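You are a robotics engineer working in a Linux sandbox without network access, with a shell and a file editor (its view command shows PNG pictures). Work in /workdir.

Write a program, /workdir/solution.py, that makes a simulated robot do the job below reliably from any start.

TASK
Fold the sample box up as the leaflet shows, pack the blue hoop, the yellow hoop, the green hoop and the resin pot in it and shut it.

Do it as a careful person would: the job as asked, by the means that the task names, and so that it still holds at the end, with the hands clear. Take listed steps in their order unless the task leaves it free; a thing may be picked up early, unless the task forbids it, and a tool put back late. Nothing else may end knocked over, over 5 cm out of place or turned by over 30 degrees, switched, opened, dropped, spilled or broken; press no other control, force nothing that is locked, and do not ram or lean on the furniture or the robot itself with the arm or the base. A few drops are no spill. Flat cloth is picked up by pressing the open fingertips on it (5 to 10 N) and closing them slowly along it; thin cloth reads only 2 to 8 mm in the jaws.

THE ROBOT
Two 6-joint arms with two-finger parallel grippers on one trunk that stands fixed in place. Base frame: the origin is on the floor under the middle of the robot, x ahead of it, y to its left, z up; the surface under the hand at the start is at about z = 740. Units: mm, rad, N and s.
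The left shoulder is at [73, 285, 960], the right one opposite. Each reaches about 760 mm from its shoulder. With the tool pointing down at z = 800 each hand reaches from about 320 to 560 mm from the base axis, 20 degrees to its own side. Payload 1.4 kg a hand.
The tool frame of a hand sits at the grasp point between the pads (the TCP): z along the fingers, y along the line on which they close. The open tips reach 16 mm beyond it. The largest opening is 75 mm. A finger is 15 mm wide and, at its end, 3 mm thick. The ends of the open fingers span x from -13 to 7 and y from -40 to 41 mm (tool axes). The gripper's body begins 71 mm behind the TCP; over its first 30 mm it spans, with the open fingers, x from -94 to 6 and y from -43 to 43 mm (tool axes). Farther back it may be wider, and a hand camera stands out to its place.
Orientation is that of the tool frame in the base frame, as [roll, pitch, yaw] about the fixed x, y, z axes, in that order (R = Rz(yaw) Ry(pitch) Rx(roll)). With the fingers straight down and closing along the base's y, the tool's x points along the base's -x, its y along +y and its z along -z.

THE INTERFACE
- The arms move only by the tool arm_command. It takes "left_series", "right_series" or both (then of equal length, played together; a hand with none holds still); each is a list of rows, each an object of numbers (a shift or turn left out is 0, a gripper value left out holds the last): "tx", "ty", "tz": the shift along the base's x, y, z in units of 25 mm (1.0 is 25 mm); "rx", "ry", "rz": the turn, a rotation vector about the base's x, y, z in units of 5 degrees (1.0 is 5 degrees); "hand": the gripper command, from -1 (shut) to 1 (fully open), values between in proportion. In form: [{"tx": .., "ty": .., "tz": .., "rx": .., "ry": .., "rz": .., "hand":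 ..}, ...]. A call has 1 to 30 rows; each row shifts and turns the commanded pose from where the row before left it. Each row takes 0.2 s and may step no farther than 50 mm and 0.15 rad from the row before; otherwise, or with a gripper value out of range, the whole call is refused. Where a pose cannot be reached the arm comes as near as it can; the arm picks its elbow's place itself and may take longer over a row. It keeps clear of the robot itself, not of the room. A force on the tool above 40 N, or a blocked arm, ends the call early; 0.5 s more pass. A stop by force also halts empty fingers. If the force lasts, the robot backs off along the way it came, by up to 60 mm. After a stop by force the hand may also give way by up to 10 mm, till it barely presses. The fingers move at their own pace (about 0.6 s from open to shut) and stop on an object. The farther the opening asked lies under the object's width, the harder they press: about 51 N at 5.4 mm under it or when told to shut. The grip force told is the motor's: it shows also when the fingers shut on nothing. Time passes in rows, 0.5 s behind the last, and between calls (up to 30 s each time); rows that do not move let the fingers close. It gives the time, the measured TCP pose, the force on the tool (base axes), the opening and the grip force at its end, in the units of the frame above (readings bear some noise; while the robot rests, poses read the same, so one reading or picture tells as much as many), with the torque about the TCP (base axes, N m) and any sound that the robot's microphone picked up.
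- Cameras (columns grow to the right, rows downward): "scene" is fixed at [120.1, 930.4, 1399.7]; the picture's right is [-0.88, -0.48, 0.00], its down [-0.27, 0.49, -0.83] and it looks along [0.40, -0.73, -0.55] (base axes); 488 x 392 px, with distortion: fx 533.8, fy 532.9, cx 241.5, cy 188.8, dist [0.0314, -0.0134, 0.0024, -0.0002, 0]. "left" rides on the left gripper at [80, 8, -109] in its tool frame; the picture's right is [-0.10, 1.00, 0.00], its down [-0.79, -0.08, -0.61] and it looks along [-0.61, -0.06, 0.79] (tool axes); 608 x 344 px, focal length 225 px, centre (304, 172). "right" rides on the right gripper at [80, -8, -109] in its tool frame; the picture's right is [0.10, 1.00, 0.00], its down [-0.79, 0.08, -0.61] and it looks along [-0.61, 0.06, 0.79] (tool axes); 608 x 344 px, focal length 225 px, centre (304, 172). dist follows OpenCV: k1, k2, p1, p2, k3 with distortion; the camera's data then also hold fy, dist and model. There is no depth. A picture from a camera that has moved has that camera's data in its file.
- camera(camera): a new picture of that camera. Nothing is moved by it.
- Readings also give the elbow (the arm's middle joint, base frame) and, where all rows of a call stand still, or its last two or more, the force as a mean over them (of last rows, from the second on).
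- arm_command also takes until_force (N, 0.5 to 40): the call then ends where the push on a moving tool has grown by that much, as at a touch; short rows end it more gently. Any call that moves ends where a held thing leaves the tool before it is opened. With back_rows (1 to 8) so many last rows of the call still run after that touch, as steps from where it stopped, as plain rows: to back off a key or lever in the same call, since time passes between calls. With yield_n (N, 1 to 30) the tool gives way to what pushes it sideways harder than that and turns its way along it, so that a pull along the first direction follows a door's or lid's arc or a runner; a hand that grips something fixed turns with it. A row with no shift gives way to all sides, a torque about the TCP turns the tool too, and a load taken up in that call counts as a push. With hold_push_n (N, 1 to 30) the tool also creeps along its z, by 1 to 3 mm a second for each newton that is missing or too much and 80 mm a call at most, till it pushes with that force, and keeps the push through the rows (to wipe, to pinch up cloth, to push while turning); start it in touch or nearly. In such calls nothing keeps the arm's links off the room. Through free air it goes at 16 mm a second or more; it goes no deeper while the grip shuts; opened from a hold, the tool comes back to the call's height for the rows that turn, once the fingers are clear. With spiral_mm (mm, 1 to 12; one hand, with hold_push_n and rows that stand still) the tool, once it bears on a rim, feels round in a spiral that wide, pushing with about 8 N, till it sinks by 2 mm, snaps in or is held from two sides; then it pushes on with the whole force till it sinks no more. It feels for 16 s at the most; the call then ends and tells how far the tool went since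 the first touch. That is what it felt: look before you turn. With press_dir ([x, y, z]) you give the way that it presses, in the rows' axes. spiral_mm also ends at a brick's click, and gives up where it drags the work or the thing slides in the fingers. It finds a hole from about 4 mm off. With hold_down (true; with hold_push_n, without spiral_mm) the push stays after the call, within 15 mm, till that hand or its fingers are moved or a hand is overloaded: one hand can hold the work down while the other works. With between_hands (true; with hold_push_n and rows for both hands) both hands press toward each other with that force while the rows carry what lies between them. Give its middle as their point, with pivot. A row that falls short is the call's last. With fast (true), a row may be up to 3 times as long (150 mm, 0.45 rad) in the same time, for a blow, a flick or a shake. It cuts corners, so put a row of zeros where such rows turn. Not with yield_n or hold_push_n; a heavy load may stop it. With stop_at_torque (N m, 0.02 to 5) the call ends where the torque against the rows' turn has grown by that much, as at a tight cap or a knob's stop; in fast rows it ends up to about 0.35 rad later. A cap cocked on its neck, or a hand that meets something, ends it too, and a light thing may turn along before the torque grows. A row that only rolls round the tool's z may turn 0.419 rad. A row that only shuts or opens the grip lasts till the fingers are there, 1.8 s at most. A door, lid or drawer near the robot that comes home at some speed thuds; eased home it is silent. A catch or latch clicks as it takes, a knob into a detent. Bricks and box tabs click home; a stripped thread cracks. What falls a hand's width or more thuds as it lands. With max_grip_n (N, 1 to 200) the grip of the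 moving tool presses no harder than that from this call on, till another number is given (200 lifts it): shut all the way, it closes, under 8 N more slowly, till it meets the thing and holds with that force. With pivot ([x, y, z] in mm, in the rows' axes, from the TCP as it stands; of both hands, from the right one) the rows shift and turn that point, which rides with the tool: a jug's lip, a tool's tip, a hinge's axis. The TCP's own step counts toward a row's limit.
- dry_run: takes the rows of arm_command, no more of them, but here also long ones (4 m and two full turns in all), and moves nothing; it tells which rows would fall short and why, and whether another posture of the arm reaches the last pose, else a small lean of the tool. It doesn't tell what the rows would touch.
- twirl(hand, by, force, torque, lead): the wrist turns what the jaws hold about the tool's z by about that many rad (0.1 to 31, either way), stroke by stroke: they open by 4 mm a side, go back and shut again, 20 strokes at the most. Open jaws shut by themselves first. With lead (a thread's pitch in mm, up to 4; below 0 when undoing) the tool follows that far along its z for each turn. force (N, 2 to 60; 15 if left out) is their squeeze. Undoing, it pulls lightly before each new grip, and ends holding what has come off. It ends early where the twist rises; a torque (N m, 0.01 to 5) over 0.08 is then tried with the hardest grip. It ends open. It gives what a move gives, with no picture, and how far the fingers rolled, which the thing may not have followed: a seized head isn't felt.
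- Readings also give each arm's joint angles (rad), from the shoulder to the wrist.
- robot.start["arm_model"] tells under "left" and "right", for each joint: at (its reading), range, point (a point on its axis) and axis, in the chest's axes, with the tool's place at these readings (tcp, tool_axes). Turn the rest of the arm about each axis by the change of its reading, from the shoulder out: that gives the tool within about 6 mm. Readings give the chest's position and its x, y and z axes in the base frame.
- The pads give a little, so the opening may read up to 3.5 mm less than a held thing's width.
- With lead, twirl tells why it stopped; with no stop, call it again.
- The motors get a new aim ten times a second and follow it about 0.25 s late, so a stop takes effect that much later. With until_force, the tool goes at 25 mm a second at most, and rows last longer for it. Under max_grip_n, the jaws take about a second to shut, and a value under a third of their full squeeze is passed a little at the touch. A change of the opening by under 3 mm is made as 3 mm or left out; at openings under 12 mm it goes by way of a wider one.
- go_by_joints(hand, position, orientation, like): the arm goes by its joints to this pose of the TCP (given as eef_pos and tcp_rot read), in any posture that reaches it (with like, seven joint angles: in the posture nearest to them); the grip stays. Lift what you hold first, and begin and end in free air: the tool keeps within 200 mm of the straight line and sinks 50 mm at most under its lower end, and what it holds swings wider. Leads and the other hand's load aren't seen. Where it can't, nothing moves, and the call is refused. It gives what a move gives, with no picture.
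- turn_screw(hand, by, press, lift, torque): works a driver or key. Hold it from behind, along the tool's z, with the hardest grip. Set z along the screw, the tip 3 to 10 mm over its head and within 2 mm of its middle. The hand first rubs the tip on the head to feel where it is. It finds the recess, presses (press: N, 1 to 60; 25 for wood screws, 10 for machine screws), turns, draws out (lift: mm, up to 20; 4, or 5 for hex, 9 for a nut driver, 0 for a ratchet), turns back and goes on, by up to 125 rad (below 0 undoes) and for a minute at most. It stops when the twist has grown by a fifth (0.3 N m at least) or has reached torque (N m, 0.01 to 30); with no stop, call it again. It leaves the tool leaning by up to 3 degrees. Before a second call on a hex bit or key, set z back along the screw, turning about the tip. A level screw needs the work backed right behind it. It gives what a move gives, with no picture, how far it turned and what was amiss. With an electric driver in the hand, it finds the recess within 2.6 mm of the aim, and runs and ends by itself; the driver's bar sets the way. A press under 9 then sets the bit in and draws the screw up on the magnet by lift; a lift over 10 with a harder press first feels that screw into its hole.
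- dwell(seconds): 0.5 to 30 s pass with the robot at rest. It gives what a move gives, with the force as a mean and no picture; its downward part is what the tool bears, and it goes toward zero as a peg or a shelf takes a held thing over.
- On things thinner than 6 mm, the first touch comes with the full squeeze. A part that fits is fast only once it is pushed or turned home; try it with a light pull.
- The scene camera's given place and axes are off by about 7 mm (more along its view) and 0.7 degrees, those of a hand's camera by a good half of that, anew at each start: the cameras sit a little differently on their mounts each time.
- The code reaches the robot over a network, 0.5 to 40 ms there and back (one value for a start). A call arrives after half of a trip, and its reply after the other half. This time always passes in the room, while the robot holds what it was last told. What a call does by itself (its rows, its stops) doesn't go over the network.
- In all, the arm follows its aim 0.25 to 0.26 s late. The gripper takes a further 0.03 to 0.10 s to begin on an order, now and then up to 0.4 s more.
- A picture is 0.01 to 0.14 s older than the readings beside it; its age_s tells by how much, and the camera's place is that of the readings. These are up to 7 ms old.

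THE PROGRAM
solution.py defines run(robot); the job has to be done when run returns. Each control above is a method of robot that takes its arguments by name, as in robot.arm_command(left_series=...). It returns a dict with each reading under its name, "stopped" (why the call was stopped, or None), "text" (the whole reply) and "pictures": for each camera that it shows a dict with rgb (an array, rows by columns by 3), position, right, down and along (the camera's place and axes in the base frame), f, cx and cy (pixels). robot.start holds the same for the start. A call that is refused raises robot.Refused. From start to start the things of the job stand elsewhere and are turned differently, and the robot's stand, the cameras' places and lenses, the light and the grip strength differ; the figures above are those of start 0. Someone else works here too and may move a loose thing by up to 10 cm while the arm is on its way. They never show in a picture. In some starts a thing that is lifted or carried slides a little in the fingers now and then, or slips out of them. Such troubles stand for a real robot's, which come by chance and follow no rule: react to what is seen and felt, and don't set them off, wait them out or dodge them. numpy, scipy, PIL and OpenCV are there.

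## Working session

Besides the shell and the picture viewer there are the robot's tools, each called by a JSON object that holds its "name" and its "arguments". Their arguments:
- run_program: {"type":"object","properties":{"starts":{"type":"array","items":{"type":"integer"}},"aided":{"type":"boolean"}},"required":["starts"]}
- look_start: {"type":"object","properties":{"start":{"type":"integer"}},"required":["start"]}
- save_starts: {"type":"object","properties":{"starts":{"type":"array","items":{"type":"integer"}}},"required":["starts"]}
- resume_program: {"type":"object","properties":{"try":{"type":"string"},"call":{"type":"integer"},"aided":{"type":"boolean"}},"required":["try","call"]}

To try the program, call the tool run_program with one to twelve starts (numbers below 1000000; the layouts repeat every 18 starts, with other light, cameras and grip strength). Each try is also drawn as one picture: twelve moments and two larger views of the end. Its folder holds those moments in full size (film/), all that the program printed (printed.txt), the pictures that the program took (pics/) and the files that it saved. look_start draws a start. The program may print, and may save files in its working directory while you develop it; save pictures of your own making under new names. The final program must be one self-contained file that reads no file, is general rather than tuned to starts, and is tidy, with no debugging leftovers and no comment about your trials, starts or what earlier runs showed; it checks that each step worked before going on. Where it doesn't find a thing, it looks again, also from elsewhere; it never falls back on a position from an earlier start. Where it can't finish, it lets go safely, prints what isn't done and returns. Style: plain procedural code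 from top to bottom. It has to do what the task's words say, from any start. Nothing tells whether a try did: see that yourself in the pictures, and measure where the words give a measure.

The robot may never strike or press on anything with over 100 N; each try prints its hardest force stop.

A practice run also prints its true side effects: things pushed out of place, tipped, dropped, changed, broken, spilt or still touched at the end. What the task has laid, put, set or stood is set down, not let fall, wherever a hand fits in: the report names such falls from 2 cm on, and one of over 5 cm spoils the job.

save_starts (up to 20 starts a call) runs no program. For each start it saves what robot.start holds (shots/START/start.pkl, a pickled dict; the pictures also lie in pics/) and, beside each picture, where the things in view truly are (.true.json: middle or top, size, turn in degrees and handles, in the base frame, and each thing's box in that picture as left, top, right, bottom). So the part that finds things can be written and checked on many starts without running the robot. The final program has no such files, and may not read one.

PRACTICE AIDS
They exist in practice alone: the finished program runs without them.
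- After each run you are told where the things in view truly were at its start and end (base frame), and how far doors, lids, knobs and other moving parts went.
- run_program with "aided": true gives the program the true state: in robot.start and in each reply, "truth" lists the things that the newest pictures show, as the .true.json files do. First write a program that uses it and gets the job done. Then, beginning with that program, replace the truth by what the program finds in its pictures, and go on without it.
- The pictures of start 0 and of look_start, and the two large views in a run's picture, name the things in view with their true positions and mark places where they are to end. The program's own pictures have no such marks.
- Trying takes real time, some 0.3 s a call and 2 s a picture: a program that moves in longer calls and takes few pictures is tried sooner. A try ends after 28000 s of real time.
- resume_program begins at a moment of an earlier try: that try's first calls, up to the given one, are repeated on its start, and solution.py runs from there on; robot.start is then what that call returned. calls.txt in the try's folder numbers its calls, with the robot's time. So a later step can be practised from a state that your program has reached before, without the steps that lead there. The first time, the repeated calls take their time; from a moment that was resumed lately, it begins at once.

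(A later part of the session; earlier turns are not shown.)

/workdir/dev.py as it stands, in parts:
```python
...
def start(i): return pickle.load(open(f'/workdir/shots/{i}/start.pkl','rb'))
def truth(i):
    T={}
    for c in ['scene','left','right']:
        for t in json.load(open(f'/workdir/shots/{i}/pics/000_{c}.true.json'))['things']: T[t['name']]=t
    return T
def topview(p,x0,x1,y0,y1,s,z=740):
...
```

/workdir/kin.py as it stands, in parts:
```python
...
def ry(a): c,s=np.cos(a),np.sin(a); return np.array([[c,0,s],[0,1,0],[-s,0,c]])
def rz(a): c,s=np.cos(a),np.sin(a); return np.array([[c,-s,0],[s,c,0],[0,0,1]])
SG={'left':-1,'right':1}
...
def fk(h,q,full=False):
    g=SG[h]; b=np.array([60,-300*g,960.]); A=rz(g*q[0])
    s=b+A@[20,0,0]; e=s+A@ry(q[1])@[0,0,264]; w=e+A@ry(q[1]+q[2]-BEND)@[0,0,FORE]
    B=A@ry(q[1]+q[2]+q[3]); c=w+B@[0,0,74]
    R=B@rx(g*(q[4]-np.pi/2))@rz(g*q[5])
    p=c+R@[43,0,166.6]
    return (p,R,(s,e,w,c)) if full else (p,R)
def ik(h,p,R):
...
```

```bash
cd /workdir; sed -i 's/\[43,0,166.6\]/[44,0,166.4]/g' kin.py; cat > lib.py <<'E'
import numpy as np, pickle, cv2
from scipy.spatial.transform import Rotation as Rot
from kin import *
np.set_printoptions(precision=1,suppress=True,linewidth=200)
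D=np.pi/180
DOWN=np.diag([-1.,1,-1])
S={}
def rv(R): return Rot.from_matrix(R).as_rotvec()
def ex(w): return Rot.from_rotvec(w).as_matrix()
def tool(yaw,tilt,roll=0): return rz(yaw*D)@ry(-tilt*D)@DOWN@rz(roll*D)
def pose(h,r=None):
    r=r or S['last']
    return np.array(r[h+'_eef_pos']),Rot.from_euler('xyz',r[h+'_tcp_rot']).as_matrix()
def init(robot):
    S['robot']=robot; S['last']=robot.start; S['n']=0
    S['cmd']={h:pose(h) for h in SG}
def rows(h,pts,step=25,turn=.1):
    p0,R0=S['cmd'][h]; out=[]
    for p,R in pts:
        p=np.array(p,float); d=p-p0; w=rv(R@R0.T)
        n=int(max(np.linalg.norm(d)/step,np.linalg.norm(w)/turn))+1
        out+=[dict(zip(['tx','ty','tz','rx','ry','rz'],map(float,np.r_[d/25/n,w/D/5/n])))for _ in range(n)]
        p0,R0=p,R
    return out,(p0,R0)
def path(h,pts,hand=None,step=25,turn=.1,say=True,**kw):
    for p,R in pts:
        m=ik(h,p,R)
        if m[1]<0: print('UNREACHABLE',h,np.array(p),m[0].round(2),round(m[1],2))
    rs,end=rows(h,pts,step,turn)
    if hand is not None: rs[0]['hand']=hand
    for i in range(0,len(rs),30):
        r=S['robot'].arm_command(**{h+'_series':rs[i:i+30]},**kw); S['n']+=1
        if r['stopped']: break
    S['cmd'][h]=end; S['last']=r
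    p,R=pose(h)
    if say: print(S['n'],h,'cmd',end[0],'err',p-end[0],rv(R@end[1].T)/D,'F',r[h+'_wrist_force'],r['stopped'] or '',r['clock'])
    if r['stopped']: S['cmd'][h]=(p,R)
    return r
def move(h,p,R=None,**kw): return path(h,[(p,S['cmd'][h][1] if R is None else R)],**kw)
def grip(h,v,**kw):
    r=S['robot'].arm_command(**{h+'_series':[{'hand':v}]},**kw); S['last']=r; S['n']+=1; return r
def pic(c,name=None):
    r=S['robot'].camera(camera=c); S['n']+=1
    p=r['pictures'][c]
    if name: pickle.dump(dict(p,last={k:v for k,v in S['last'].items() if k!='pictures'},truth=r.get('truth')),open(name+'.pkl','wb'))
    S['truth']=r.get('truth')
    return p
E
cat > solution.py <<'E'
import sys; sys.path.insert(0,'/workdir')
from lib import *
def run(robot):
    init(robot)
    move('left',[450,300,950],tool(0,40))
    for y in (320,420,520):
        move('left',[660,y,985],tool(0,55))
        pic('left')
    move('left',[450,300,950],tool(0,20))
    for i,(x,y,t) in enumerate(((330,40,-25),(380,30,-15),(470,40,0),(520,50,10))):
        move('left',[x,y,900 if i<2 else 860],tool(-10,t))
        pic('left',f'b{i}')
    # look at the gripper
    move('right',[400,-160,900],tool(70,55))
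    for i,(roll,hand) in enumerate(((0,1),(0,-1),(-90,-1),(-90,1),(60,-1))):
        move('left',[400,0,900],tool(0,0,roll),hand=hand); grip('left',hand)
        pic('right',f'g{i}')
    pic('left','shut')
E
```

```text
(no output)
```

{"name": "run_program", "arguments": {"starts": [0], "aided": true}}

```text
start 0: the program ran to its end; ended at 39 s after 33 calls; force stops 0; side effects: none; picture: runs/003_start0/film.png
truly, at the start (base frame, mm): sample box middle [375.0, 17.0, 741.0], turned -80.0 degrees; blue hoop middle [428.0, -212.0, 758.0], turned 169.0 degrees; sample box inside top [377.0, 17.0, 743.0], turned -80.0 degrees; yellow hoop middle [350.0, -197.0, 758.0], turned 169.0 degrees; green hoop middle [413.0, -295.0, 758.0], turned 169.0 degrees; resin pot middle [334.0, -280.0, 759.0], turned 169.0 degrees; sample box front wall middle [283.0, 1.0, 741.0], turned to -0.0 degrees (shut 90.0, open 0.0); sample box wall top middle [256.0, -3.0, 741.0], turned to -0.0 degrees (shut 90.0, open 0.0); sample box inner wall middle [230.0, -8.0, 741.0], turned to -0.0 degrees (shut 90.0, open 0.0); sample box left front ear middle [263.0, 110.0, 741.0], turned to -0.0 degrees (shut 90.0, open 0.0); sample box right front ear middle [300.0, -108.0, 741.0], turned to -0.0 degrees (shut 90.0, open 0.0); sample board middle [381.0, -246.0, 744.0], turned 169.0 degrees; sample box left side middle [357.0, 126.0, 741.0], turned to 0.0 degrees (shut 90.0, open 0.0); sample box right side middle [394.0, -92.0, 741.0], turned to 0.0 degrees (shut 90.0, open 0.0); sample box back wall middle [467.0, 33.0, 741.0], turned to -0.0 degrees (shut 90.0, open 0.0); sample box left back ear middle [448.0, 141.0, 741.0], turned to 0.0 degrees (shut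 90.0, open 0.0)
truly, at the end (base frame, mm): sample box middle [375.0, 17.0, 741.0], turned -80.0 degrees; blue hoop middle [428.0, -212.0, 758.0], turned 169.0 degrees; sample box inside top [377.0, 17.0, 743.0], turned -80.0 degrees; yellow hoop middle [350.0, -197.0, 758.0], turned 169.0 degrees; green hoop middle [413.0, -295.0, 758.0], turned 169.0 degrees; resin pot middle [334.0, -280.0, 759.0], turned 169.0 degrees; sample box back wall middle [467.0, 33.0, 741.0], turned to -0.0 degrees (shut 90.0, open 0.0); sample box right side middle [394.0, -92.0, 741.0], turned to 0.0 degrees (shut 90.0, open 0.0); sample board middle [381.0, -246.0, 744.0], turned 169.0 degrees; sample box left back ear middle [448.0, 141.0, 741.0], turned to 0.0 degrees (shut 90.0, open 0.0); sample box left side middle [357.0, 126.0, 741.0], turned to 0.0 degrees (shut 90.0, open 0.0); sample box right front ear middle [300.0, -108.0, 741.0], turned to -0.0 degrees (shut 90.0, open 0.0); sample box right back ear middle [485.0, -76.0, 741.0], turned to 0.0 degrees (shut 90.0, open 0.0); sample box lid middle [554.0, 47.0, 741.0], turned to -0.0 degrees (shut 90.0, open 0.0); sample box front wall middle [283.0, 1.0, 741.0], turned to -0.0 degrees (shut 90.0, open 0.0); sample box left lid wing middle [540.0, 146.0, 741.0], turned to 0.0 degrees (shut 90.0, open 0.0)
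truly, parts that move: sample box front wall turns from 90 (shut) to 0 (open) degrees: -0 at the start, -0 to -0 on the way, -0 at the end; sample box wall top turns from 90 (shut) to 0 (open) degrees: -0 at the start, -0 to -0 on the way, -0 at the end; sample box inner wall turns from 90 (shut) to 0 (open) degrees: -0 at the start, -0 to -0 on the way, -0 at the end; sample box left front ear turns from 90 (shut) to 0 (open) degrees: -0 at the start, -0 to -0 on the way, -0 at the end; sample box right front ear turns from 90 (shut) to 0 (open) degrees: -0 at the start, -0 to -0 on the way, -0 at the end; sample box left side turns from 90 (shut) to 0 (open) degrees: 0 at the start, 0 to 0 on the way, 0 at the end; sample box right side turns from 90 (shut) to 0 (open) degrees: 0 at the start, 0 to 0 on the way, 0 at the end; sample box back wall turns from 90 (shut) to 0 (open) degrees: -0 at the start, -0 to -0 on the way, -0 at the end
1 left cmd [450. 300. 950.] err [-4.3  1.6 -0.3] [-0.   1.1  1.3] F [-0.6, 0.3, 0.3]  3.4
2 left cmd [660. 320. 985.] err [-1.4 -0.2 -0.2] [ 0.  -0.   0.6] F [-3.2, 0.7, -0.9]  5.7
4 left cmd [660. 420. 985.] err [0.9 1.4 4.1] [ 0.2 -0.8  1.3] F [-3.3, 0.1, -0.6]  7.2
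6 left cmd [660. 520. 985.] err [1.5 2.4 3.8] [ 0.5 -0.9  1.3] F [-3.3, -1.4, -0.9]  8.8
8 left cmd [450. 300. 950.] err [ 3.5 -1.3 -1.4] [-0.3 -0.8 -1. ] F [1.9, -0.9, 0.1]  11.9
UNREACHABLE left [330  40 900] [0.6 1.  0.8 1.8 1.4 0.4] -0.21
9 left cmd [330.  40. 900.] err [24.3 48.5  9.1] [-1.2 -9.9  1.1] F [-2.1, 1.8, -0.9]  14.4
UNREACHABLE left [380  30 900] [0.6 1.2 0.2 1.9 1.5 0.4] -0.35
11 left cmd [380.  30. 900.] err [18.7 47.4 10.6] [-1.6 -8.1  2.1] F [-2.7, 1.4, -0.1]  15.6
UNREACHABLE left [470  40 860] [0.5 1.3 0.2 1.6 1.6 0.4] -0.09
13 left cmd [470.  40. 860.] err [15.7 48.6  9.7] [-1.7 -7.2  2.4] F [-2.2, 1.3, -1.2]  16.9
UNREACHABLE left [520  50 860] [0.5 1.3 0.2 1.4 1.6 0.3] -0.09
15 left cmd [520.  50. 860.] err [16.5 48.7  7.8] [-2.2 -7.3  2.4] F [2.1, -0.4, 0.1]  18.1
17 right cmd [ 400. -160.  900.] err [-2.1 -3.5 -1.2] [-0.9  1.4 -1.3] F [0.5, 0.2, 1.5]  21.8
18 left cmd [400.   0. 900.] err [23.2 47.5  6.5] [-0.5 -9.   1. ] F [2.5, -1.3, -0.1]  23.6
21 left cmd [400.   0. 900.] err [21.3 48.2  6.9] [-0.5 -8.7  1.8] F [-0.6, 0.0, -0.1]  25.4
UNREACHABLE left [400   0 900] [0.7 0.6 1.3 1.2 1.6 2.2] -0.16
24 left cmd [400.   0. 900.] err [23.5 50.2  6.5] [ 8.8 -1.  -5.6] F [2.2, -1.4, 0.1]  29.9
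UNREACHABLE left [400   0 900] [0.7 0.6 1.3 1.2 1.6 2.2] -0.16
27 left cmd [400.   0. 900.] err [22.6 51.   6.5] [ 8.7 -0.6 -5.4] F [1.2, -0.1, -0.3]  31.8
30 left cmd [400.   0. 900.] err [23.8 50.8  7. ] [-7.5 -4.2 -3.6] F [2.3, -1.0, 0.6]  38.5
```

```bash
cd /workdir; ls runs/003_start0/pics/*.png | xargs -n1 basename | tr '\n' ' '; python3 -c "
import cv2,numpy as np,glob,pickle
fs=sorted(glob.glob('runs/003_start0/pics/*_left.png'))[1:4]
ims=[cv2.imread(f)[::-1,::-1][130:,:] for f in fs]
ims=[cv2.resize(i,None,fx=2.2,fy=2.2,interpolation=cv2.INTER_CUBIC) for i in ims]
cv2.imwrite('v/a.png',np.vstack(ims))
ims=[pickle.load(open(f'runs/003_start0/{n}.pkl','rb'))['rgb'][::-1,::-1,::-1] for n in 'g0 g1 g2 g3 g4 shut b1 b2'.split()]
ims=[(255*(i/255)**.7).astype('u1') for i in ims]
cv2.imwrite('v/b.png',np.vstack([np.hstack(ims[r*2:r*2+2]) for r in range(4)]))
"
```

```text
000_left.png 000_right.png 000_scene.png 004_left.png 006_left.png 008_left.png 012_left.png 014_left.png 017_left.png 019_left.png 024_right.png 027_right.png 031_right.png 034_right.png 038_right.png 039_left.png 
```

View /workdir/v/a.png

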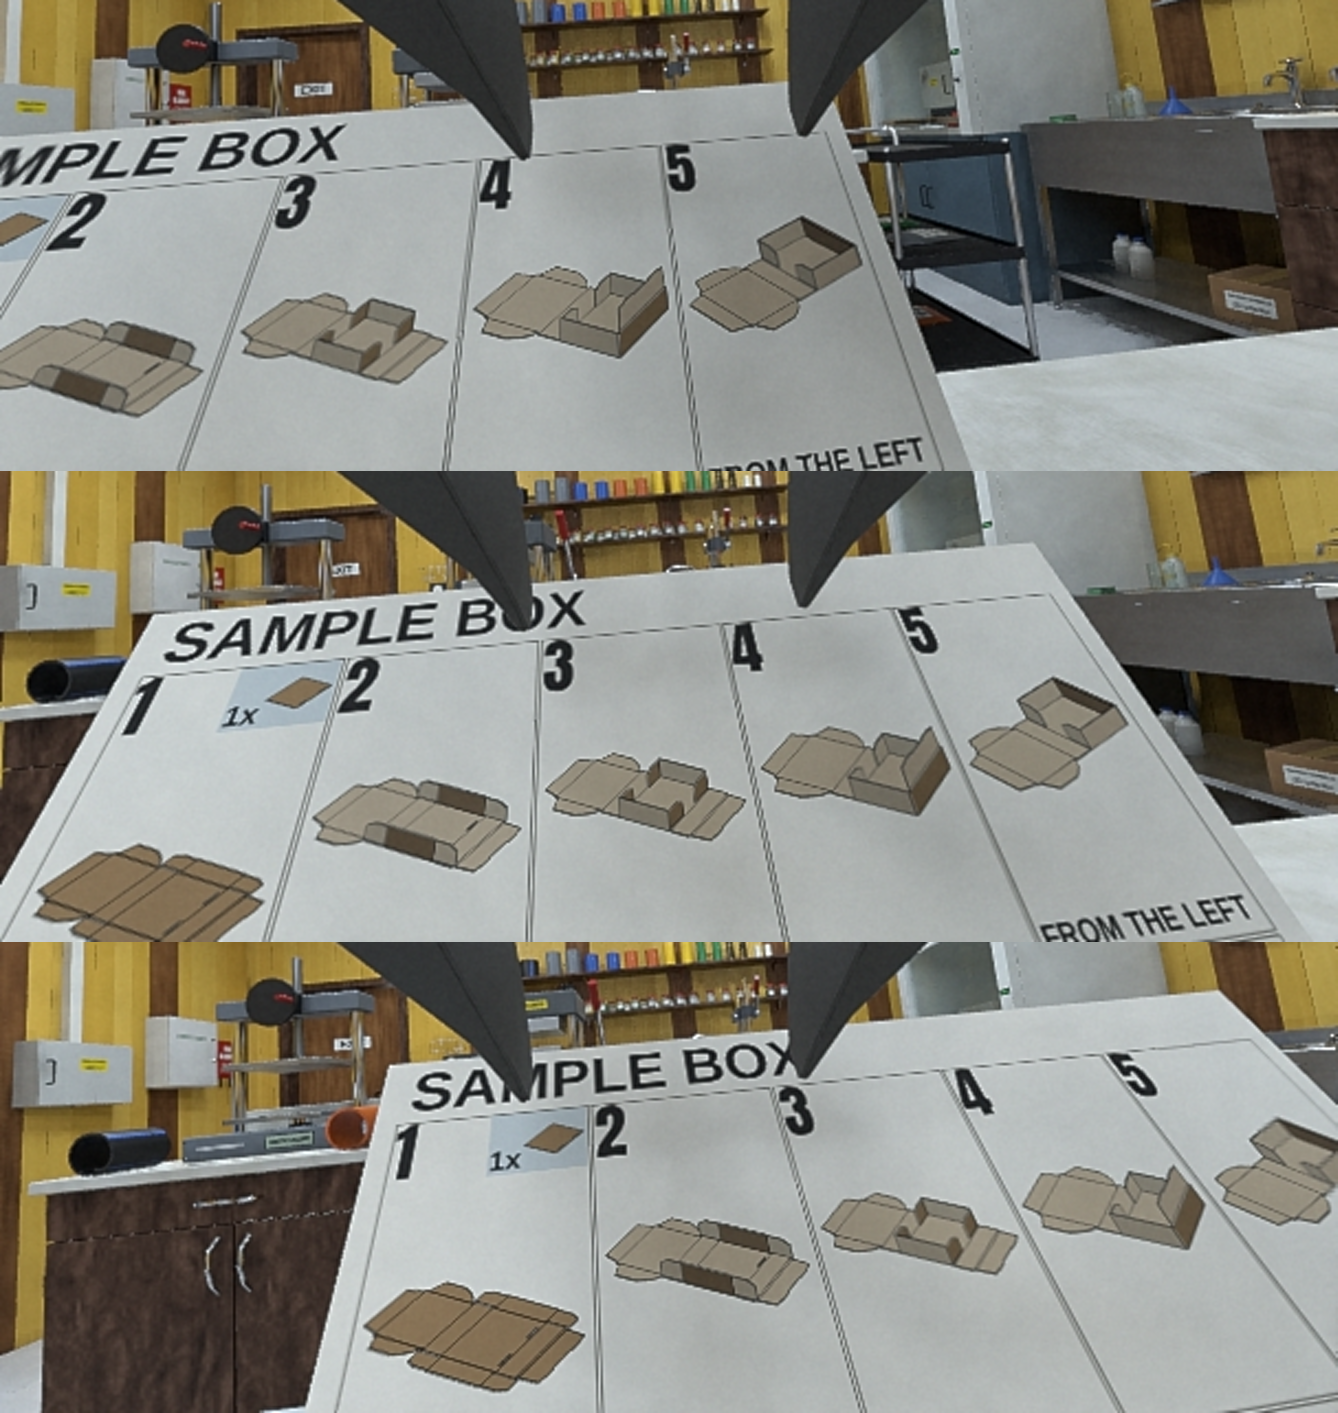

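View /workdir/v/b.png

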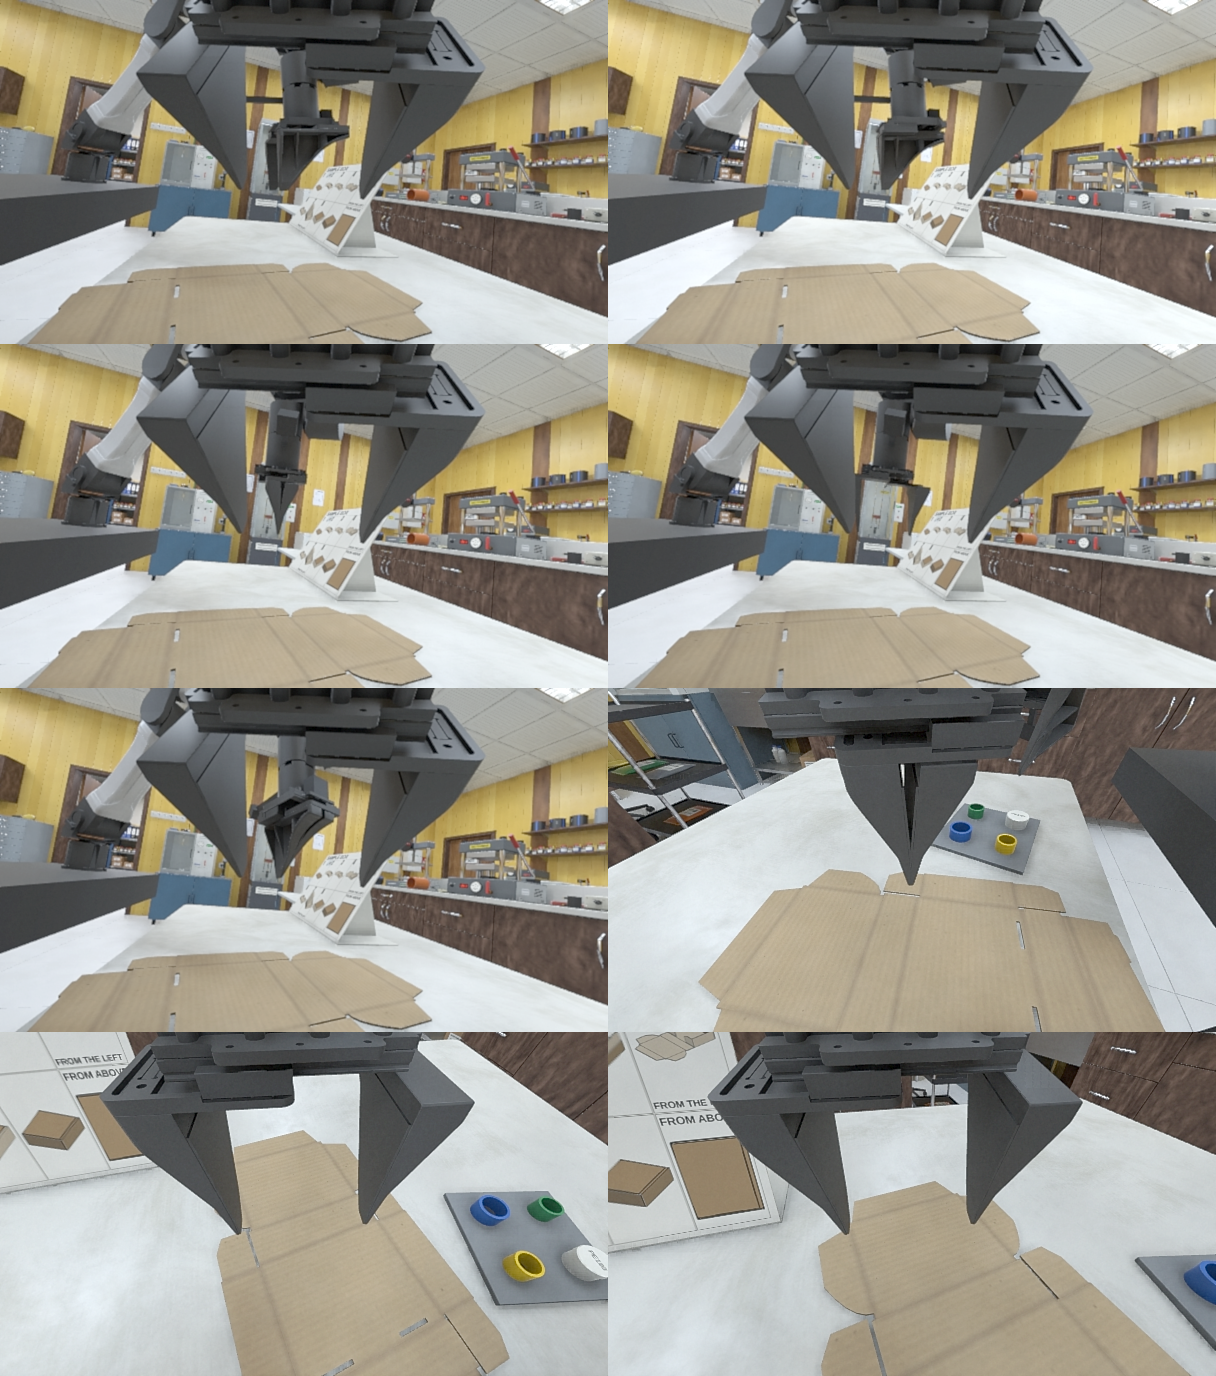

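```bash
cd /workdir; cat > solution.py <<'E'
import sys; sys.path.insert(0,'/workdir')
from lib import *
def run(robot):
    init(robot)
    T={t['name']:t for t in robot.start['truth']}
    c=np.array(T['sample box']['centre'])
    rng=np.random.default_rng(1)
    robot.arm_command(left_series=[{'hand':-1}],right_series=[{'hand':-1}])
    move('right',[330,-330,950],tool(0,0))
    for h in ('left','right'):
        k=0
        while k<16:
            R=tool(rng.uniform(-90,30)*-SG[h],rng.uniform(-10,50),rng.uniform(-70,70))
            tgt=c+[rng.uniform(-40,100),rng.uniform(-40,40),0]
            p=tgt-R@np.array([-.4,0,.92])*rng.uniform(230,330)-R@[80,0,-109]
            if p[2]<790 or p[0]<260 or p[0]>540: continue
            p0,R0=S['cmd'][h]
            if min(ik(h,p0+(p-p0)*t,ex(rv(R@R0.T)*t)@R0)[1] for t in np.linspace(0,1,20))<.05: continue
            move(h,p,R,say=False,step=40,turn=.14); pic(h,f'{h}{k:02d}'); k+=1
        move(h,[330,-330*SG[h],950],tool(0,0))
    pic('scene','scene')
E
```

```text
(no output)
```

{"name": "run_program", "arguments": {"starts": [0,14], "aided": true}}

```text
start 0: the program ran to its end; ended at 83 s after 69 calls; force stops 0; side effects: none; picture: runs/004_start0/film.png
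truly, at the start (base frame, mm): sample box middle [375.0, 17.0, 741.0], turned -80.0 degrees; blue hoop middle [428.0, -212.0, 758.0], turned 169.0 degrees; sample box inside top [377.0, 17.0, 743.0], turned -80.0 degrees; yellow hoop middle [350.0, -197.0, 758.0], turned 169.0 degrees; green hoop middle [413.0, -295.0, 758.0], turned 169.0 degrees; resin pot middle [334.0, -280.0, 759.0], turned 169.0 degrees; sample box front wall middle [283.0, 1.0, 741.0], turned to -0.0 degrees (shut 90.0, open 0.0); sample box wall top middle [256.0, -3.0, 741.0], turned to -0.0 degrees (shut 90.0, open 0.0); sample box inner wall middle [230.0, -8.0, 741.0], turned to -0.0 degrees (shut 90.0, open 0.0); sample box left front ear middle [263.0, 110.0, 741.0], turned to -0.0 degrees (shut 90.0, open 0.0); sample box right front ear middle [300.0, -108.0, 741.0], turned to -0.0 degrees (shut 90.0, open 0.0); sample board middle [381.0, -246.0, 744.0], turned 169.0 degrees; sample box left side middle [357.0, 126.0, 741.0], turned to 0.0 degrees (shut 90.0, open 0.0); sample box right side middle [394.0, -92.0, 741.0], turned to 0.0 degrees (shut 90.0, open 0.0); sample box back wall middle [467.0, 33.0, 741.0], turned to -0.0 degrees (shut 90.0, open 0.0); sample box left back ear middle [448.0, 141.0, 741.0], turned to 0.0 degrees (shut 90.0, open 0.0)
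truly, at the end (base frame, mm): sample box middle [375.0, 17.0, 741.0], turned -80.0 degrees; blue hoop middle [428.0, -212.0, 758.0], turned 169.0 degrees; sample box inside top [377.0, 17.0, 743.0], turned -80.0 degrees; yellow hoop middle [350.0, -197.0, 758.0], turned 169.0 degrees; green hoop middle [413.0, -295.0, 758.0], turned 169.0 degrees; resin pot middle [334.0, -280.0, 759.0], turned 169.0 degrees; sample board middle [381.0, -246.0, 744.0], turned 169.0 degrees; sample box right front ear middle [300.0, -108.0, 741.0], turned to -0.0 degrees (shut 90.0, open 0.0); sample box left side middle [357.0, 126.0, 741.0], turned to 0.0 degrees (shut 90.0, open 0.0); sample box left back ear middle [448.0, 141.0, 741.0], turned to 0.0 degrees (shut 90.0, open 0.0); sample box right side middle [394.0, -92.0, 741.0], turned to 0.0 degrees (shut 90.0, open 0.0); sample box left front ear middle [263.0, 110.0, 741.0], turned to -0.0 degrees (shut 90.0, open 0.0); sample box left lid wing middle [540.0, 146.0, 741.0], turned to 0.0 degrees (shut 90.0, open 0.0); sample box right back ear middle [485.0, -76.0, 741.0], turned to 0.0 degrees (shut 90.0, open 0.0); sample box leaflet middle [711.0, 437.0, 873.0], turned -87.0 degrees; sample box back wall middle [467.0, 33.0, 741.0], turned to -0.0 degrees (shut 90.0, open 0.0)
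truly, parts that move: sample box front wall turns from 90 (shut) to 0 (open) degrees: -0 at the start, -0 to -0 on the way, -0 at the end; sample box wall top turns from 90 (shut) to 0 (open) degrees: -0 at the start, -0 to -0 on the way, -0 at the end; sample box inner wall turns from 90 (shut) to 0 (open) degrees: -0 at the start, -0 to -0 on the way, -0 at the end; sample box left front ear turns from 90 (shut) to 0 (open) degrees: -0 at the start, -0 to -0 on the way, -0 at the end; sample box right front ear turns from 90 (shut) to 0 (open) degrees: -0 at the start, -0 to -0 on the way, -0 at the end; sample box left side turns from 90 (shut) to 0 (open) degrees: 0 at the start, 0 to 0 on the way, 0 at the end; sample box right side turns from 90 (shut) to 0 (open) degrees: 0 at the start, 0 to 0 on the way, 0 at the end; sample box back wall turns from 90 (shut) to 0 (open) degrees: -0 at the start, -0 to -0 on the way, -0 at the end
1 right cmd [ 330. -330.  950.] err [-2.9  1.2  0.5] [ 0.1  0.4 -0.9] F [-1.6, -0.3, -1.1]  2.7
34 left cmd [330. 330. 950.] err [40.8 11.2  8.5] [ -8.1  -4.2 -15.9] F [-1.8, 0.4, -0.8]  37.1
67 right cmd [ 330. -330.  950.] err [ 0.2 -2.  -2.5] [-0.5 -0.5 -0.8] F [-0.7, -0.3, -0.6]  82.7

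start 14: the program ran to its end; ended at 78 s after 69 calls; force stops 0; side effects: none; picture: runs/004_start14/film.png
truly, at the start (base frame, mm): sample box middle [459.0, 78.0, 741.0], turned -92.0 degrees; blue hoop middle [335.0, -201.0, 758.0], turned -43.0 degrees; sample box inside top [461.0, 78.0, 743.0], turned -92.0 degrees; yellow hoop middle [394.0, -255.0, 758.0], turned -43.0 degrees; green hoop middle [392.0, -139.0, 758.0], turned -43.0 degrees; resin pot middle [451.0, -194.0, 759.0], turned -43.0 degrees; sample box wall top middle [339.0, 81.0, 741.0], turned to -0.0 degrees (shut 90.0, open 0.0); sample box inner wall middle [312.0, 82.0, 741.0], turned to 0.0 degrees (shut 90.0, open 0.0); sample box front wall middle [366.0, 81.0, 741.0], turned to -0.0 degrees (shut 90.0, open 0.0); sample board middle [393.0, -197.0, 744.0], turned -43.0 degrees; sample box right front ear middle [362.0, -30.0, 741.0], turned to -0.0 degrees (shut 90.0, open 0.0); sample box left front ear middle [368.0, 191.0, 741.0], turned to -0.0 degrees (shut 90.0, open 0.0); sample box right side middle [456.0, -33.0, 741.0], turned to 0.0 degrees (shut 90.0, open 0.0); sample box left side middle [462.0, 189.0, 741.0], turned to 0.0 degrees (shut 90.0, open 0.0); sample box back wall middle [553.0, 76.0, 741.0], turned to -0.0 degrees (shut 90.0, open 0.0); sample box right back ear middle [549.0, -35.0, 741.0], turned to 0.0 degrees (shut 90.0, open 0.0)
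truly, at the end (base frame, mm): sample box middle [459.0, 78.0, 741.0], turned -92.0 degrees; blue hoop middle [335.0, -201.0, 758.0], turned -43.0 degrees; sample box inside top [461.0, 78.0, 743.0], turned -92.0 degrees; yellow hoop middle [394.0, -255.0, 758.0], turned -43.0 degrees; green hoop middle [392.0, -139.0, 758.0], turned -43.0 degrees; resin pot middle [451.0, -194.0, 759.0], turned -43.0 degrees; sample board middle [393.0, -197.0, 744.0], turned -43.0 degrees; sample box left front ear middle [368.0, 191.0, 741.0], turned to -0.0 degrees (shut 90.0, open 0.0); sample box left side middle [462.0, 189.0, 741.0], turned to 0.0 degrees (shut 90.0, open 0.0); sample box inner wall middle [312.0, 82.0, 741.0], turned to 0.0 degrees (shut 90.0, open 0.0); sample box wall top middle [339.0, 81.0, 741.0], turned to -0.0 degrees (shut 90.0, open 0.0); sample box front wall middle [366.0, 81.0, 741.0], turned to -0.0 degrees (shut 90.0, open 0.0); sample box left back ear middle [555.0, 186.0, 741.0], turned to 0.0 degrees (shut 90.0, open 0.0); sample box right front ear middle [362.0, -30.0, 741.0], turned to -0.0 degrees (shut 90.0, open 0.0); sample box right side middle [456.0, -33.0, 741.0], turned to 0.0 degrees (shut 90.0, open 0.0); sample box back wall middle [553.0, 76.0, 741.0], turned to -0.0 degrees (shut 90.0, open 0.0)
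truly, parts that move: sample box wall top turns from 90 (shut) to 0 (open) degrees: -0 at the start, -0 to -0 on the way, -0 at the end; sample box inner wall turns from 90 (shut) to 0 (open) degrees: 0 at the start, 0 to 0 on the way, 0 at the end; sample box front wall turns from 90 (shut) to 0 (open) degrees: -0 at the start, -0 to -0 on the way, -0 at the end; sample box right front ear turns from 90 (shut) to 0 (open) degrees: -0 at the start, -0 to -0 on the way, -0 at the end; sample box left front ear turns from 90 (shut) to 0 (open) degrees: -0 at the start, -0 to -0 on the way, -0 at the end; sample box right side turns from 90 (shut) to 0 (open) degrees: 0 at the start, 0 to 0 on the way, 0 at the end; sample box left side turns from 90 (shut) to 0 (open) degrees: 0 at the start, 0 to 0 on the way, 0 at the end; sample box back wall turns from 90 (shut) to 0 (open) degrees: -0 at the start, -0 to -0 on the way, -0 at the end
1 right cmd [ 330. -330.  950.] err [-2.   1.7 -0.1] [ 0.3  0.6 -0.7] F [1.2, -0.9, 0.7]  2.5
34 left cmd [330. 330. 950.] err [ 1.9 -0.7 -1.9] [ 0.6 -0.5  1.9] F [1.8, 0.8, 0.2]  41.0
67 right cmd [ 330. -330.  950.] err [ 3.3  0.8 -2. ] [-0.7 -1.2 -0.6] F [-1.6, 0.4, -1.1]  78.1
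```

```bash
cd /workdir; python3 -c "
import cv2,numpy as np,glob,pickle
ims=[pickle.load(open(f,'rb'))['rgb'][::-1,::-1,::-1] for f in sorted(glob.glob('runs/004_start0/[lr]*.pkl'))]
ims=[cv2.resize(i,None,fx=.6,fy=.6,interpolation=cv2.INTER_AREA) for i in ims]
for k,i in enumerate(ims): cv2.putText(i,str(k%16),(5,20),0,.7,(0,0,255),2)
cv2.imwrite('v/b.png',np.vstack([np.hstack(ims[r*4:r*4+4]) for r in range(8)]))
"
```

```text
(no output)
```

View /workdir/v/b.png

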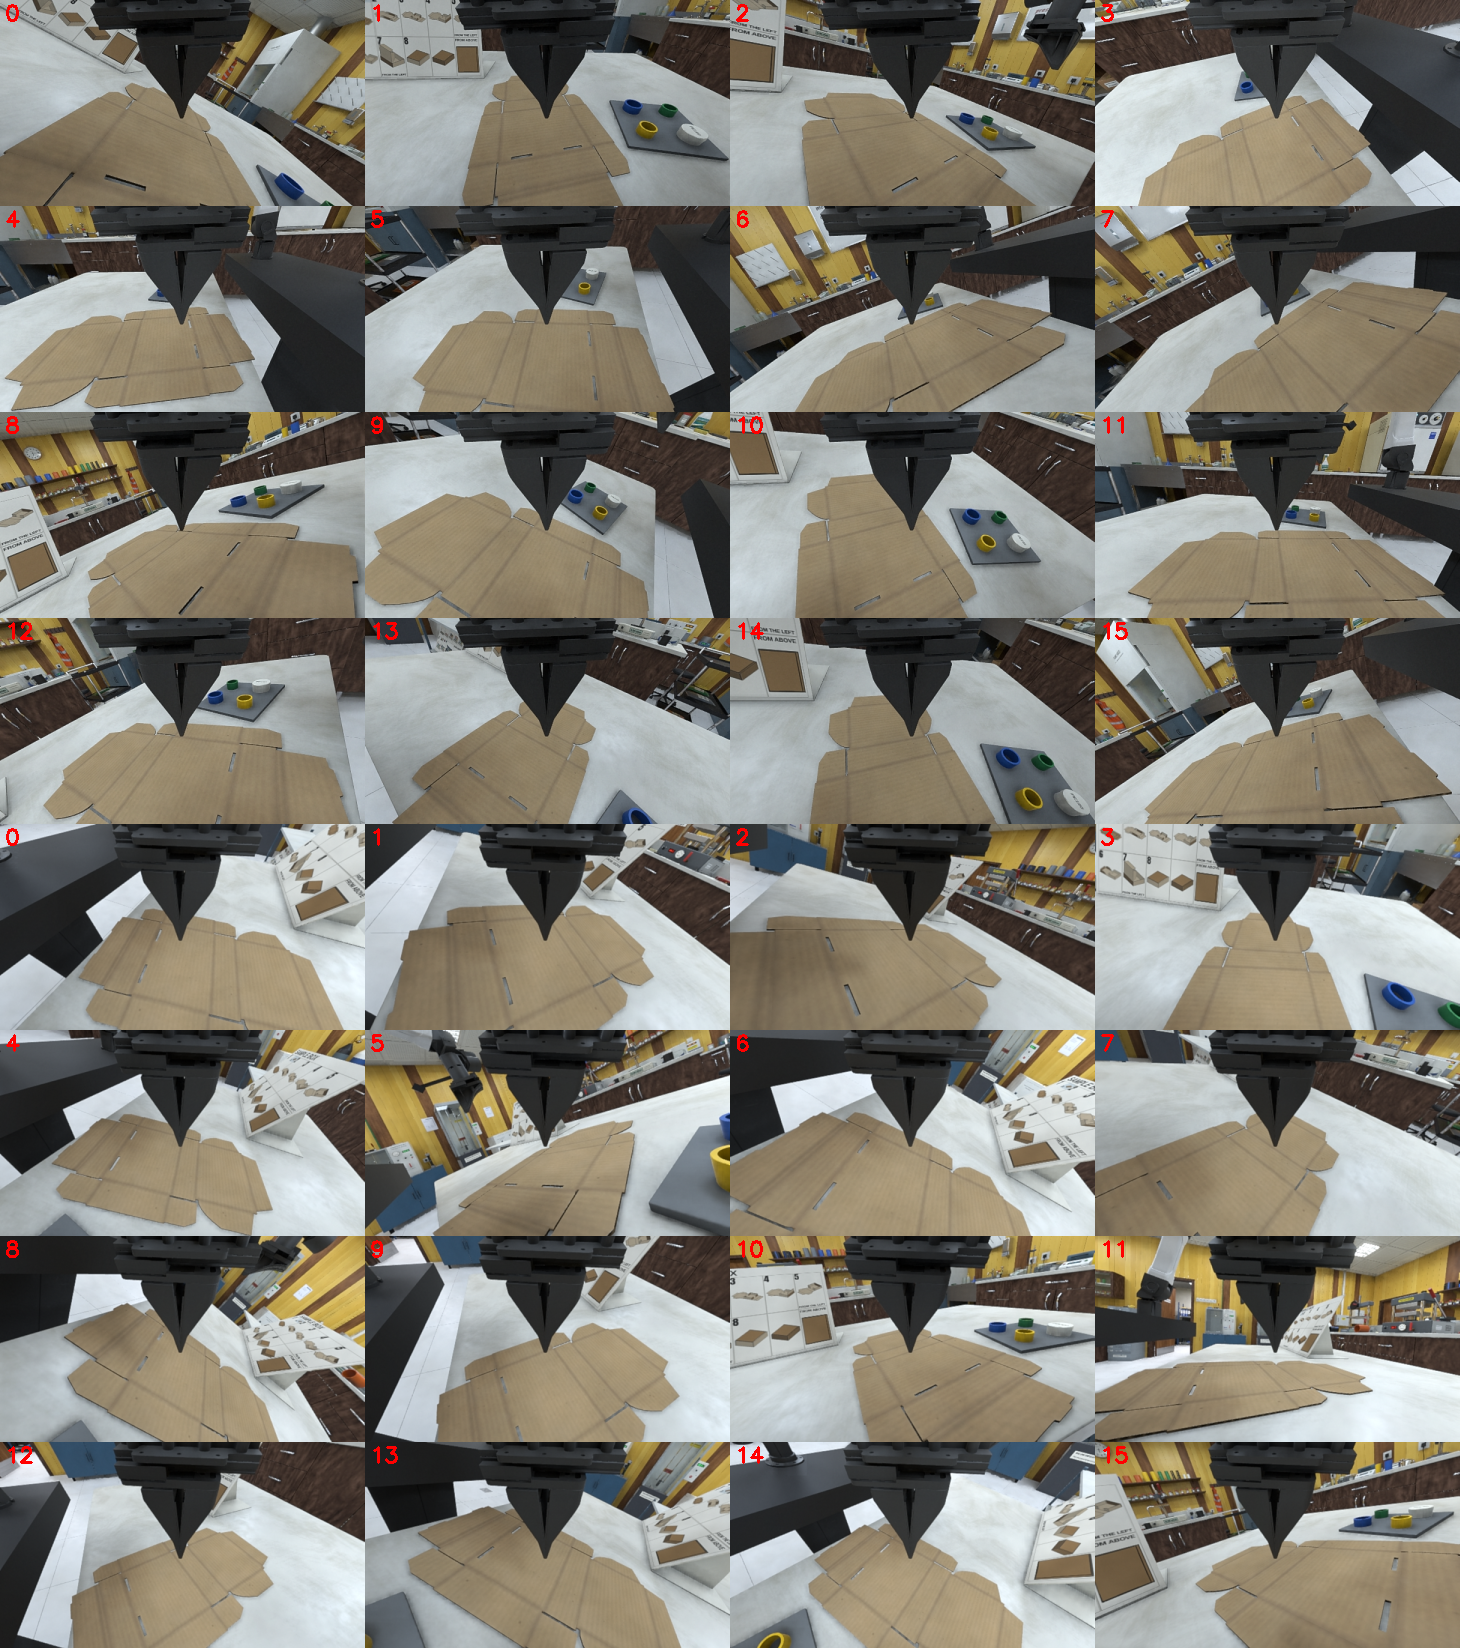

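```bash
cd /workdir; cat > t1.py <<'E'
from dev import *
from kin import rz
def boxview(p,c,yaw,s=.5,z=742.7):
    R=rz(np.radians(yaw+90)); q=dict(p); q['position']=R.T@(np.array(p['position'])-[c[0],c[1],0])
    for k in ('right','down','along'): q[k]=R.T@np.array(p[k])
    return np.rot90(topview(q,-200,320,-160,160,s,z),-1).copy()
if __name__=='__main__':
    ims=[]
    for n in ('left03','right09','right04','left05','right12','right14'):
        p=pickle.load(open(f'runs/004_start0/{n}.pkl','rb'))
        im=boxview(p,[375,17],-80.2,.7)[:,:,::-1].copy()
        for u in (-69,69,118,246,-117,-124): cv2.line(im,(int((u+200)/.7),0),(int((u+200)/.7),999),(0,0,255))
        for v in (-86.5,86.5): cv2.line(im,(0,int((160-v)/.7)),(1999,int((160-v)/.7)),(0,0,255))
        ims.append(im)
    cv2.imwrite('v/a.png',np.vstack([np.hstack(ims[r*2:r*2+2]) for r in range(3)]))
E
python3 t1.py
```

```text
(no output)
```

View /workdir/v/a.png

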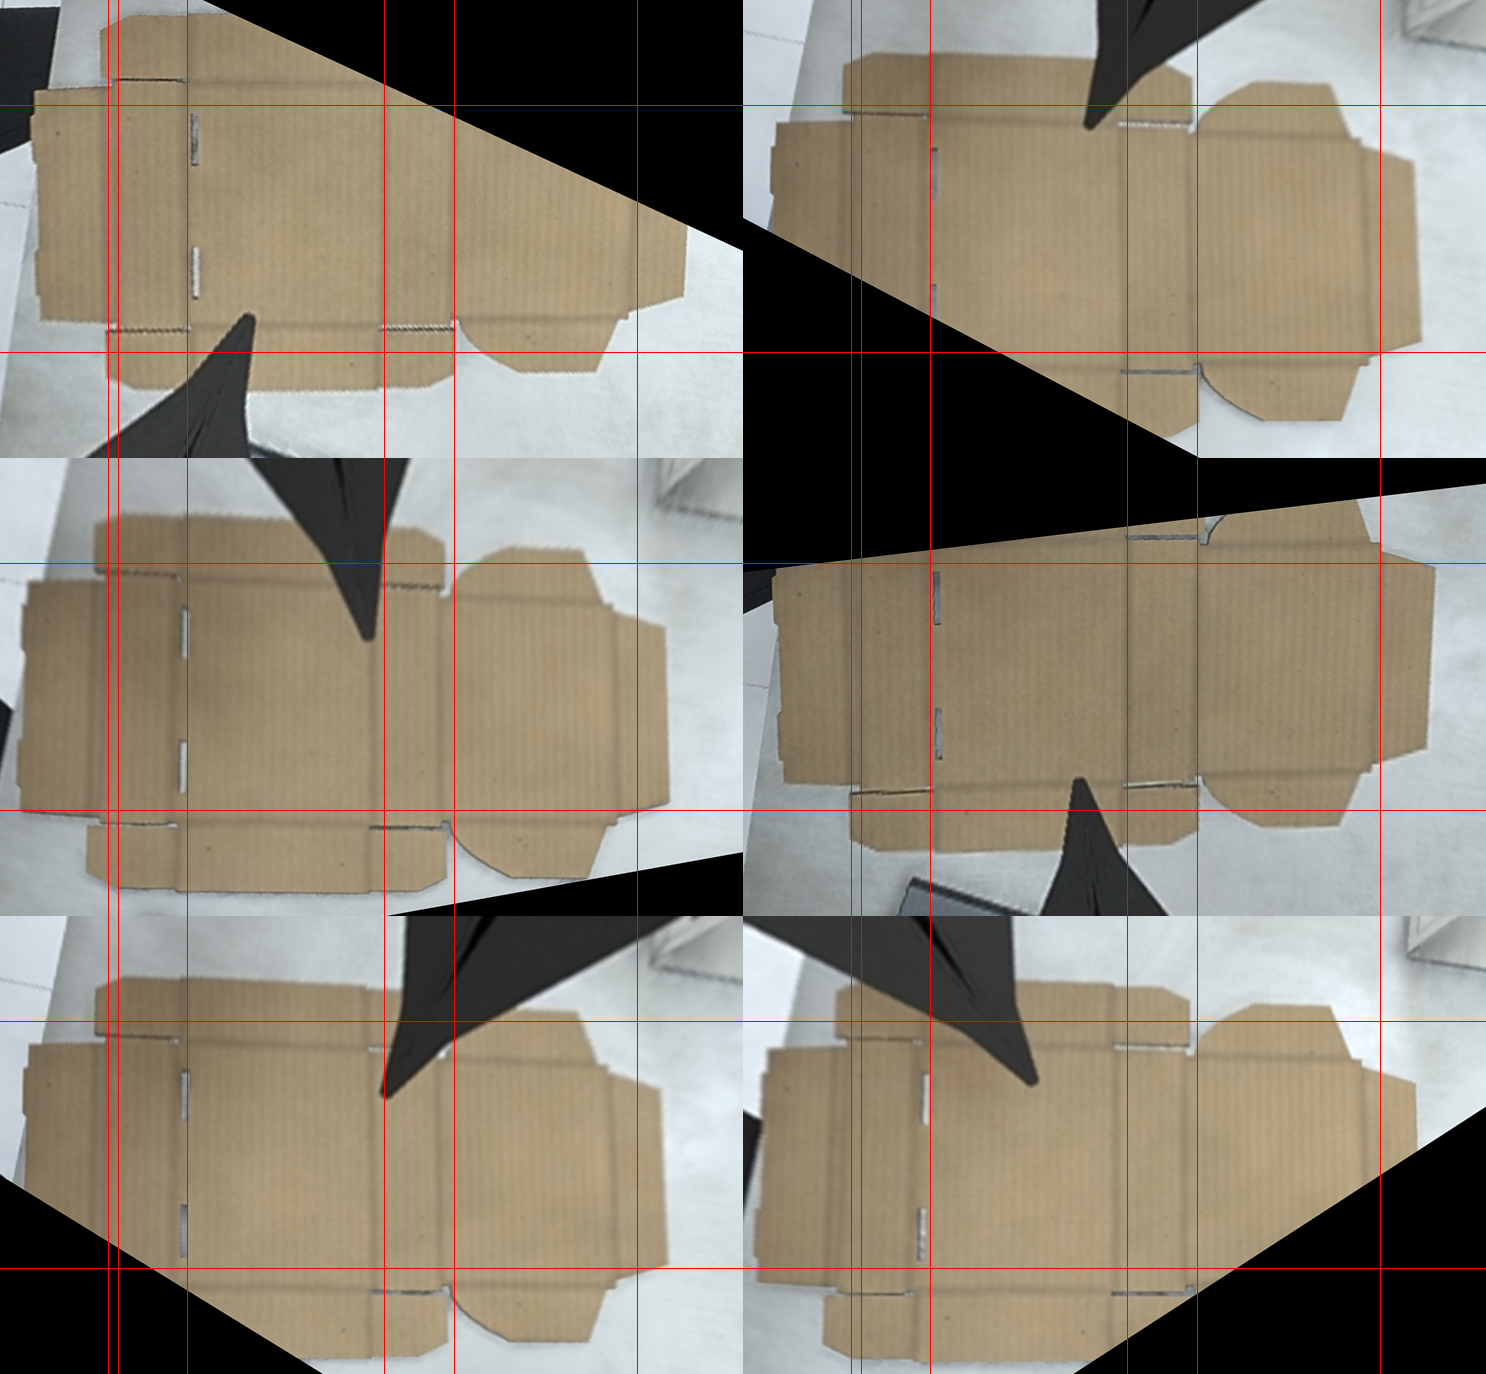

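```bash
cd /workdir; cat > t2.py <<'E'
from dev import *
from kin import rz
import glob,collections
np.set_printoptions(precision=1,suppress=True)
A=collections.defaultdict(list)
Ts=[truth(i) for i in range(18)]
for d in ('runs/004_start0','runs/004_start14'):
    T={}
    for f in glob.glob(d+'/*.pkl'):
        for t in pickle.load(open(f,'rb'))['truth']: T[t['name']]=t
    Ts.append(T)
for T in Ts:
    c=np.array(T['sample box']['centre'])
    a=np.array(T['sample box back wall']['centre'] if 'sample box back wall' in T else c)-T['sample box front wall']['centre']
    R=rz(np.arctan2(a[1],a[0]))
    for n,t in T.items():
        if 'pivot' in t: A[n].append(np.r_[(t['pivot']-c)@R,(t['centre']-c)@R,(t.get('handles',[c])[0]-c)@R])
for n,a in A.items(): print(n,len(a),np.mean(a,0))
print([t for n,t in Ts[-2].items() if 'leaf' in n or 'flap' in n or 'tuck' in n])
E
python3 t2.py
```

```text
Traceback (most recent call last):
  File "/workdir/t2.py", line 14, in <module>
    a=np.array(T['sample box back wall']['centre'] if 'sample box back wall' in T else c)-T['sample box front wall']['centre']
                                                                                          ~^^^^^^^^^^^^^^^^^^^^^^^^^
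KeyError: 'sample box front wall'
```

```bash
cd /workdir; sed -i "s/^    c=np.array(T\['sample box'\]\['centre'\])/    if 'sample box front wall' not in T or 'sample box' not in T: continue\n&/" t2.py; python3 t2.py
```

```text
sample box front wall 19 [-69.1   0.1   0.  -93.3   0.1   0.    0.    0.    0. ]
sample box wall top 19 [-117.    -0.     0.  -120.6    0.     0.     0.     0.     0. ]
sample box inner wall 19 [-123.8   -0.1    0.  -147.6    0.     0.  -163.3    0.1    0. ]
sample box left front ear 17 [ -65.5  111.3    0.   -94.7  110.5    0.  -117.7  100.9    0. ]
sample box right front ear 19 [ -65.7 -111.2    0.   -95.  -110.6    0.  -117.8 -106.3    0. ]
sample box left side 19 [  0.1  86.4   0.   -0.  110.7   0.    0.    0.    0. ]
sample box right side 19 [   0.   -86.5    0.    -0.1 -110.8    0.     0.     0.     0. ]
sample box back wall 19 [69.   0.   0.  93.3  0.1  0.   0.   0.   0. ]
sample box left back ear 10 [ 65.8 111.2   0.   92.9 110.1   0.  113.3 100.5   0. ]
sample box right back ear 16 [  65.8 -111.2    0.    92.7 -110.5    0.   113.2 -106.2    0. ]
sample box right lid wing 3 [ 181.5  -81.7    0.   184.4 -100.     0.   195.7 -113.8    0. ]
sample box lid 2 [117.4  -0.    0.  181.8  -0.6   0.    0.    0.    0. ]
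sample box left lid wing 2 [181.7  81.5   0.  184.5  99.4   0.  196.1 113.7   0. ]
sample box lid flap 1 [245.4  -1.1   0.  264.7  -1.4   0.  276.8  -1.5   0. ]
[{'name': 'sample box leaflet', 'centre': [711.0, 437.0, 873.0], 'size': [420.0, 193.0, 265.0], 'yaw': -87.0, 'tilt': 0, 'foot_top_z': [740.0, 1005.0]}, {'name': 'sample box lid flap', 'centre': [636.0, 61.0, 741.0], 'handles': [[648.0, 63.0, 741.0]], 'moves': 'turns', 'axis': [0.17, -0.99, 0.0], 'pivot': [617.0, 58.0, 741.0], 'now': 0.0, 'shut_open': [90.0, 0.0]}]
```

```bash
cd /workdir; python3 -c "
import cv2,numpy as np,glob,pickle
def L(n): return pickle.load(open(f'runs/004_start0/{n}.pkl','rb'))['rgb'][::-1,::-1,::-1]
a=L('right05')[150:344,250:608]; b=L('left15')[150:344,250:608]
cv2.imwrite('v/b.png',cv2.resize(np.vstack([a,b]),None,fx=3.5,fy=3.5,interpolation=cv2.INTER_CUBIC))
"
```

```text
(no output)
```

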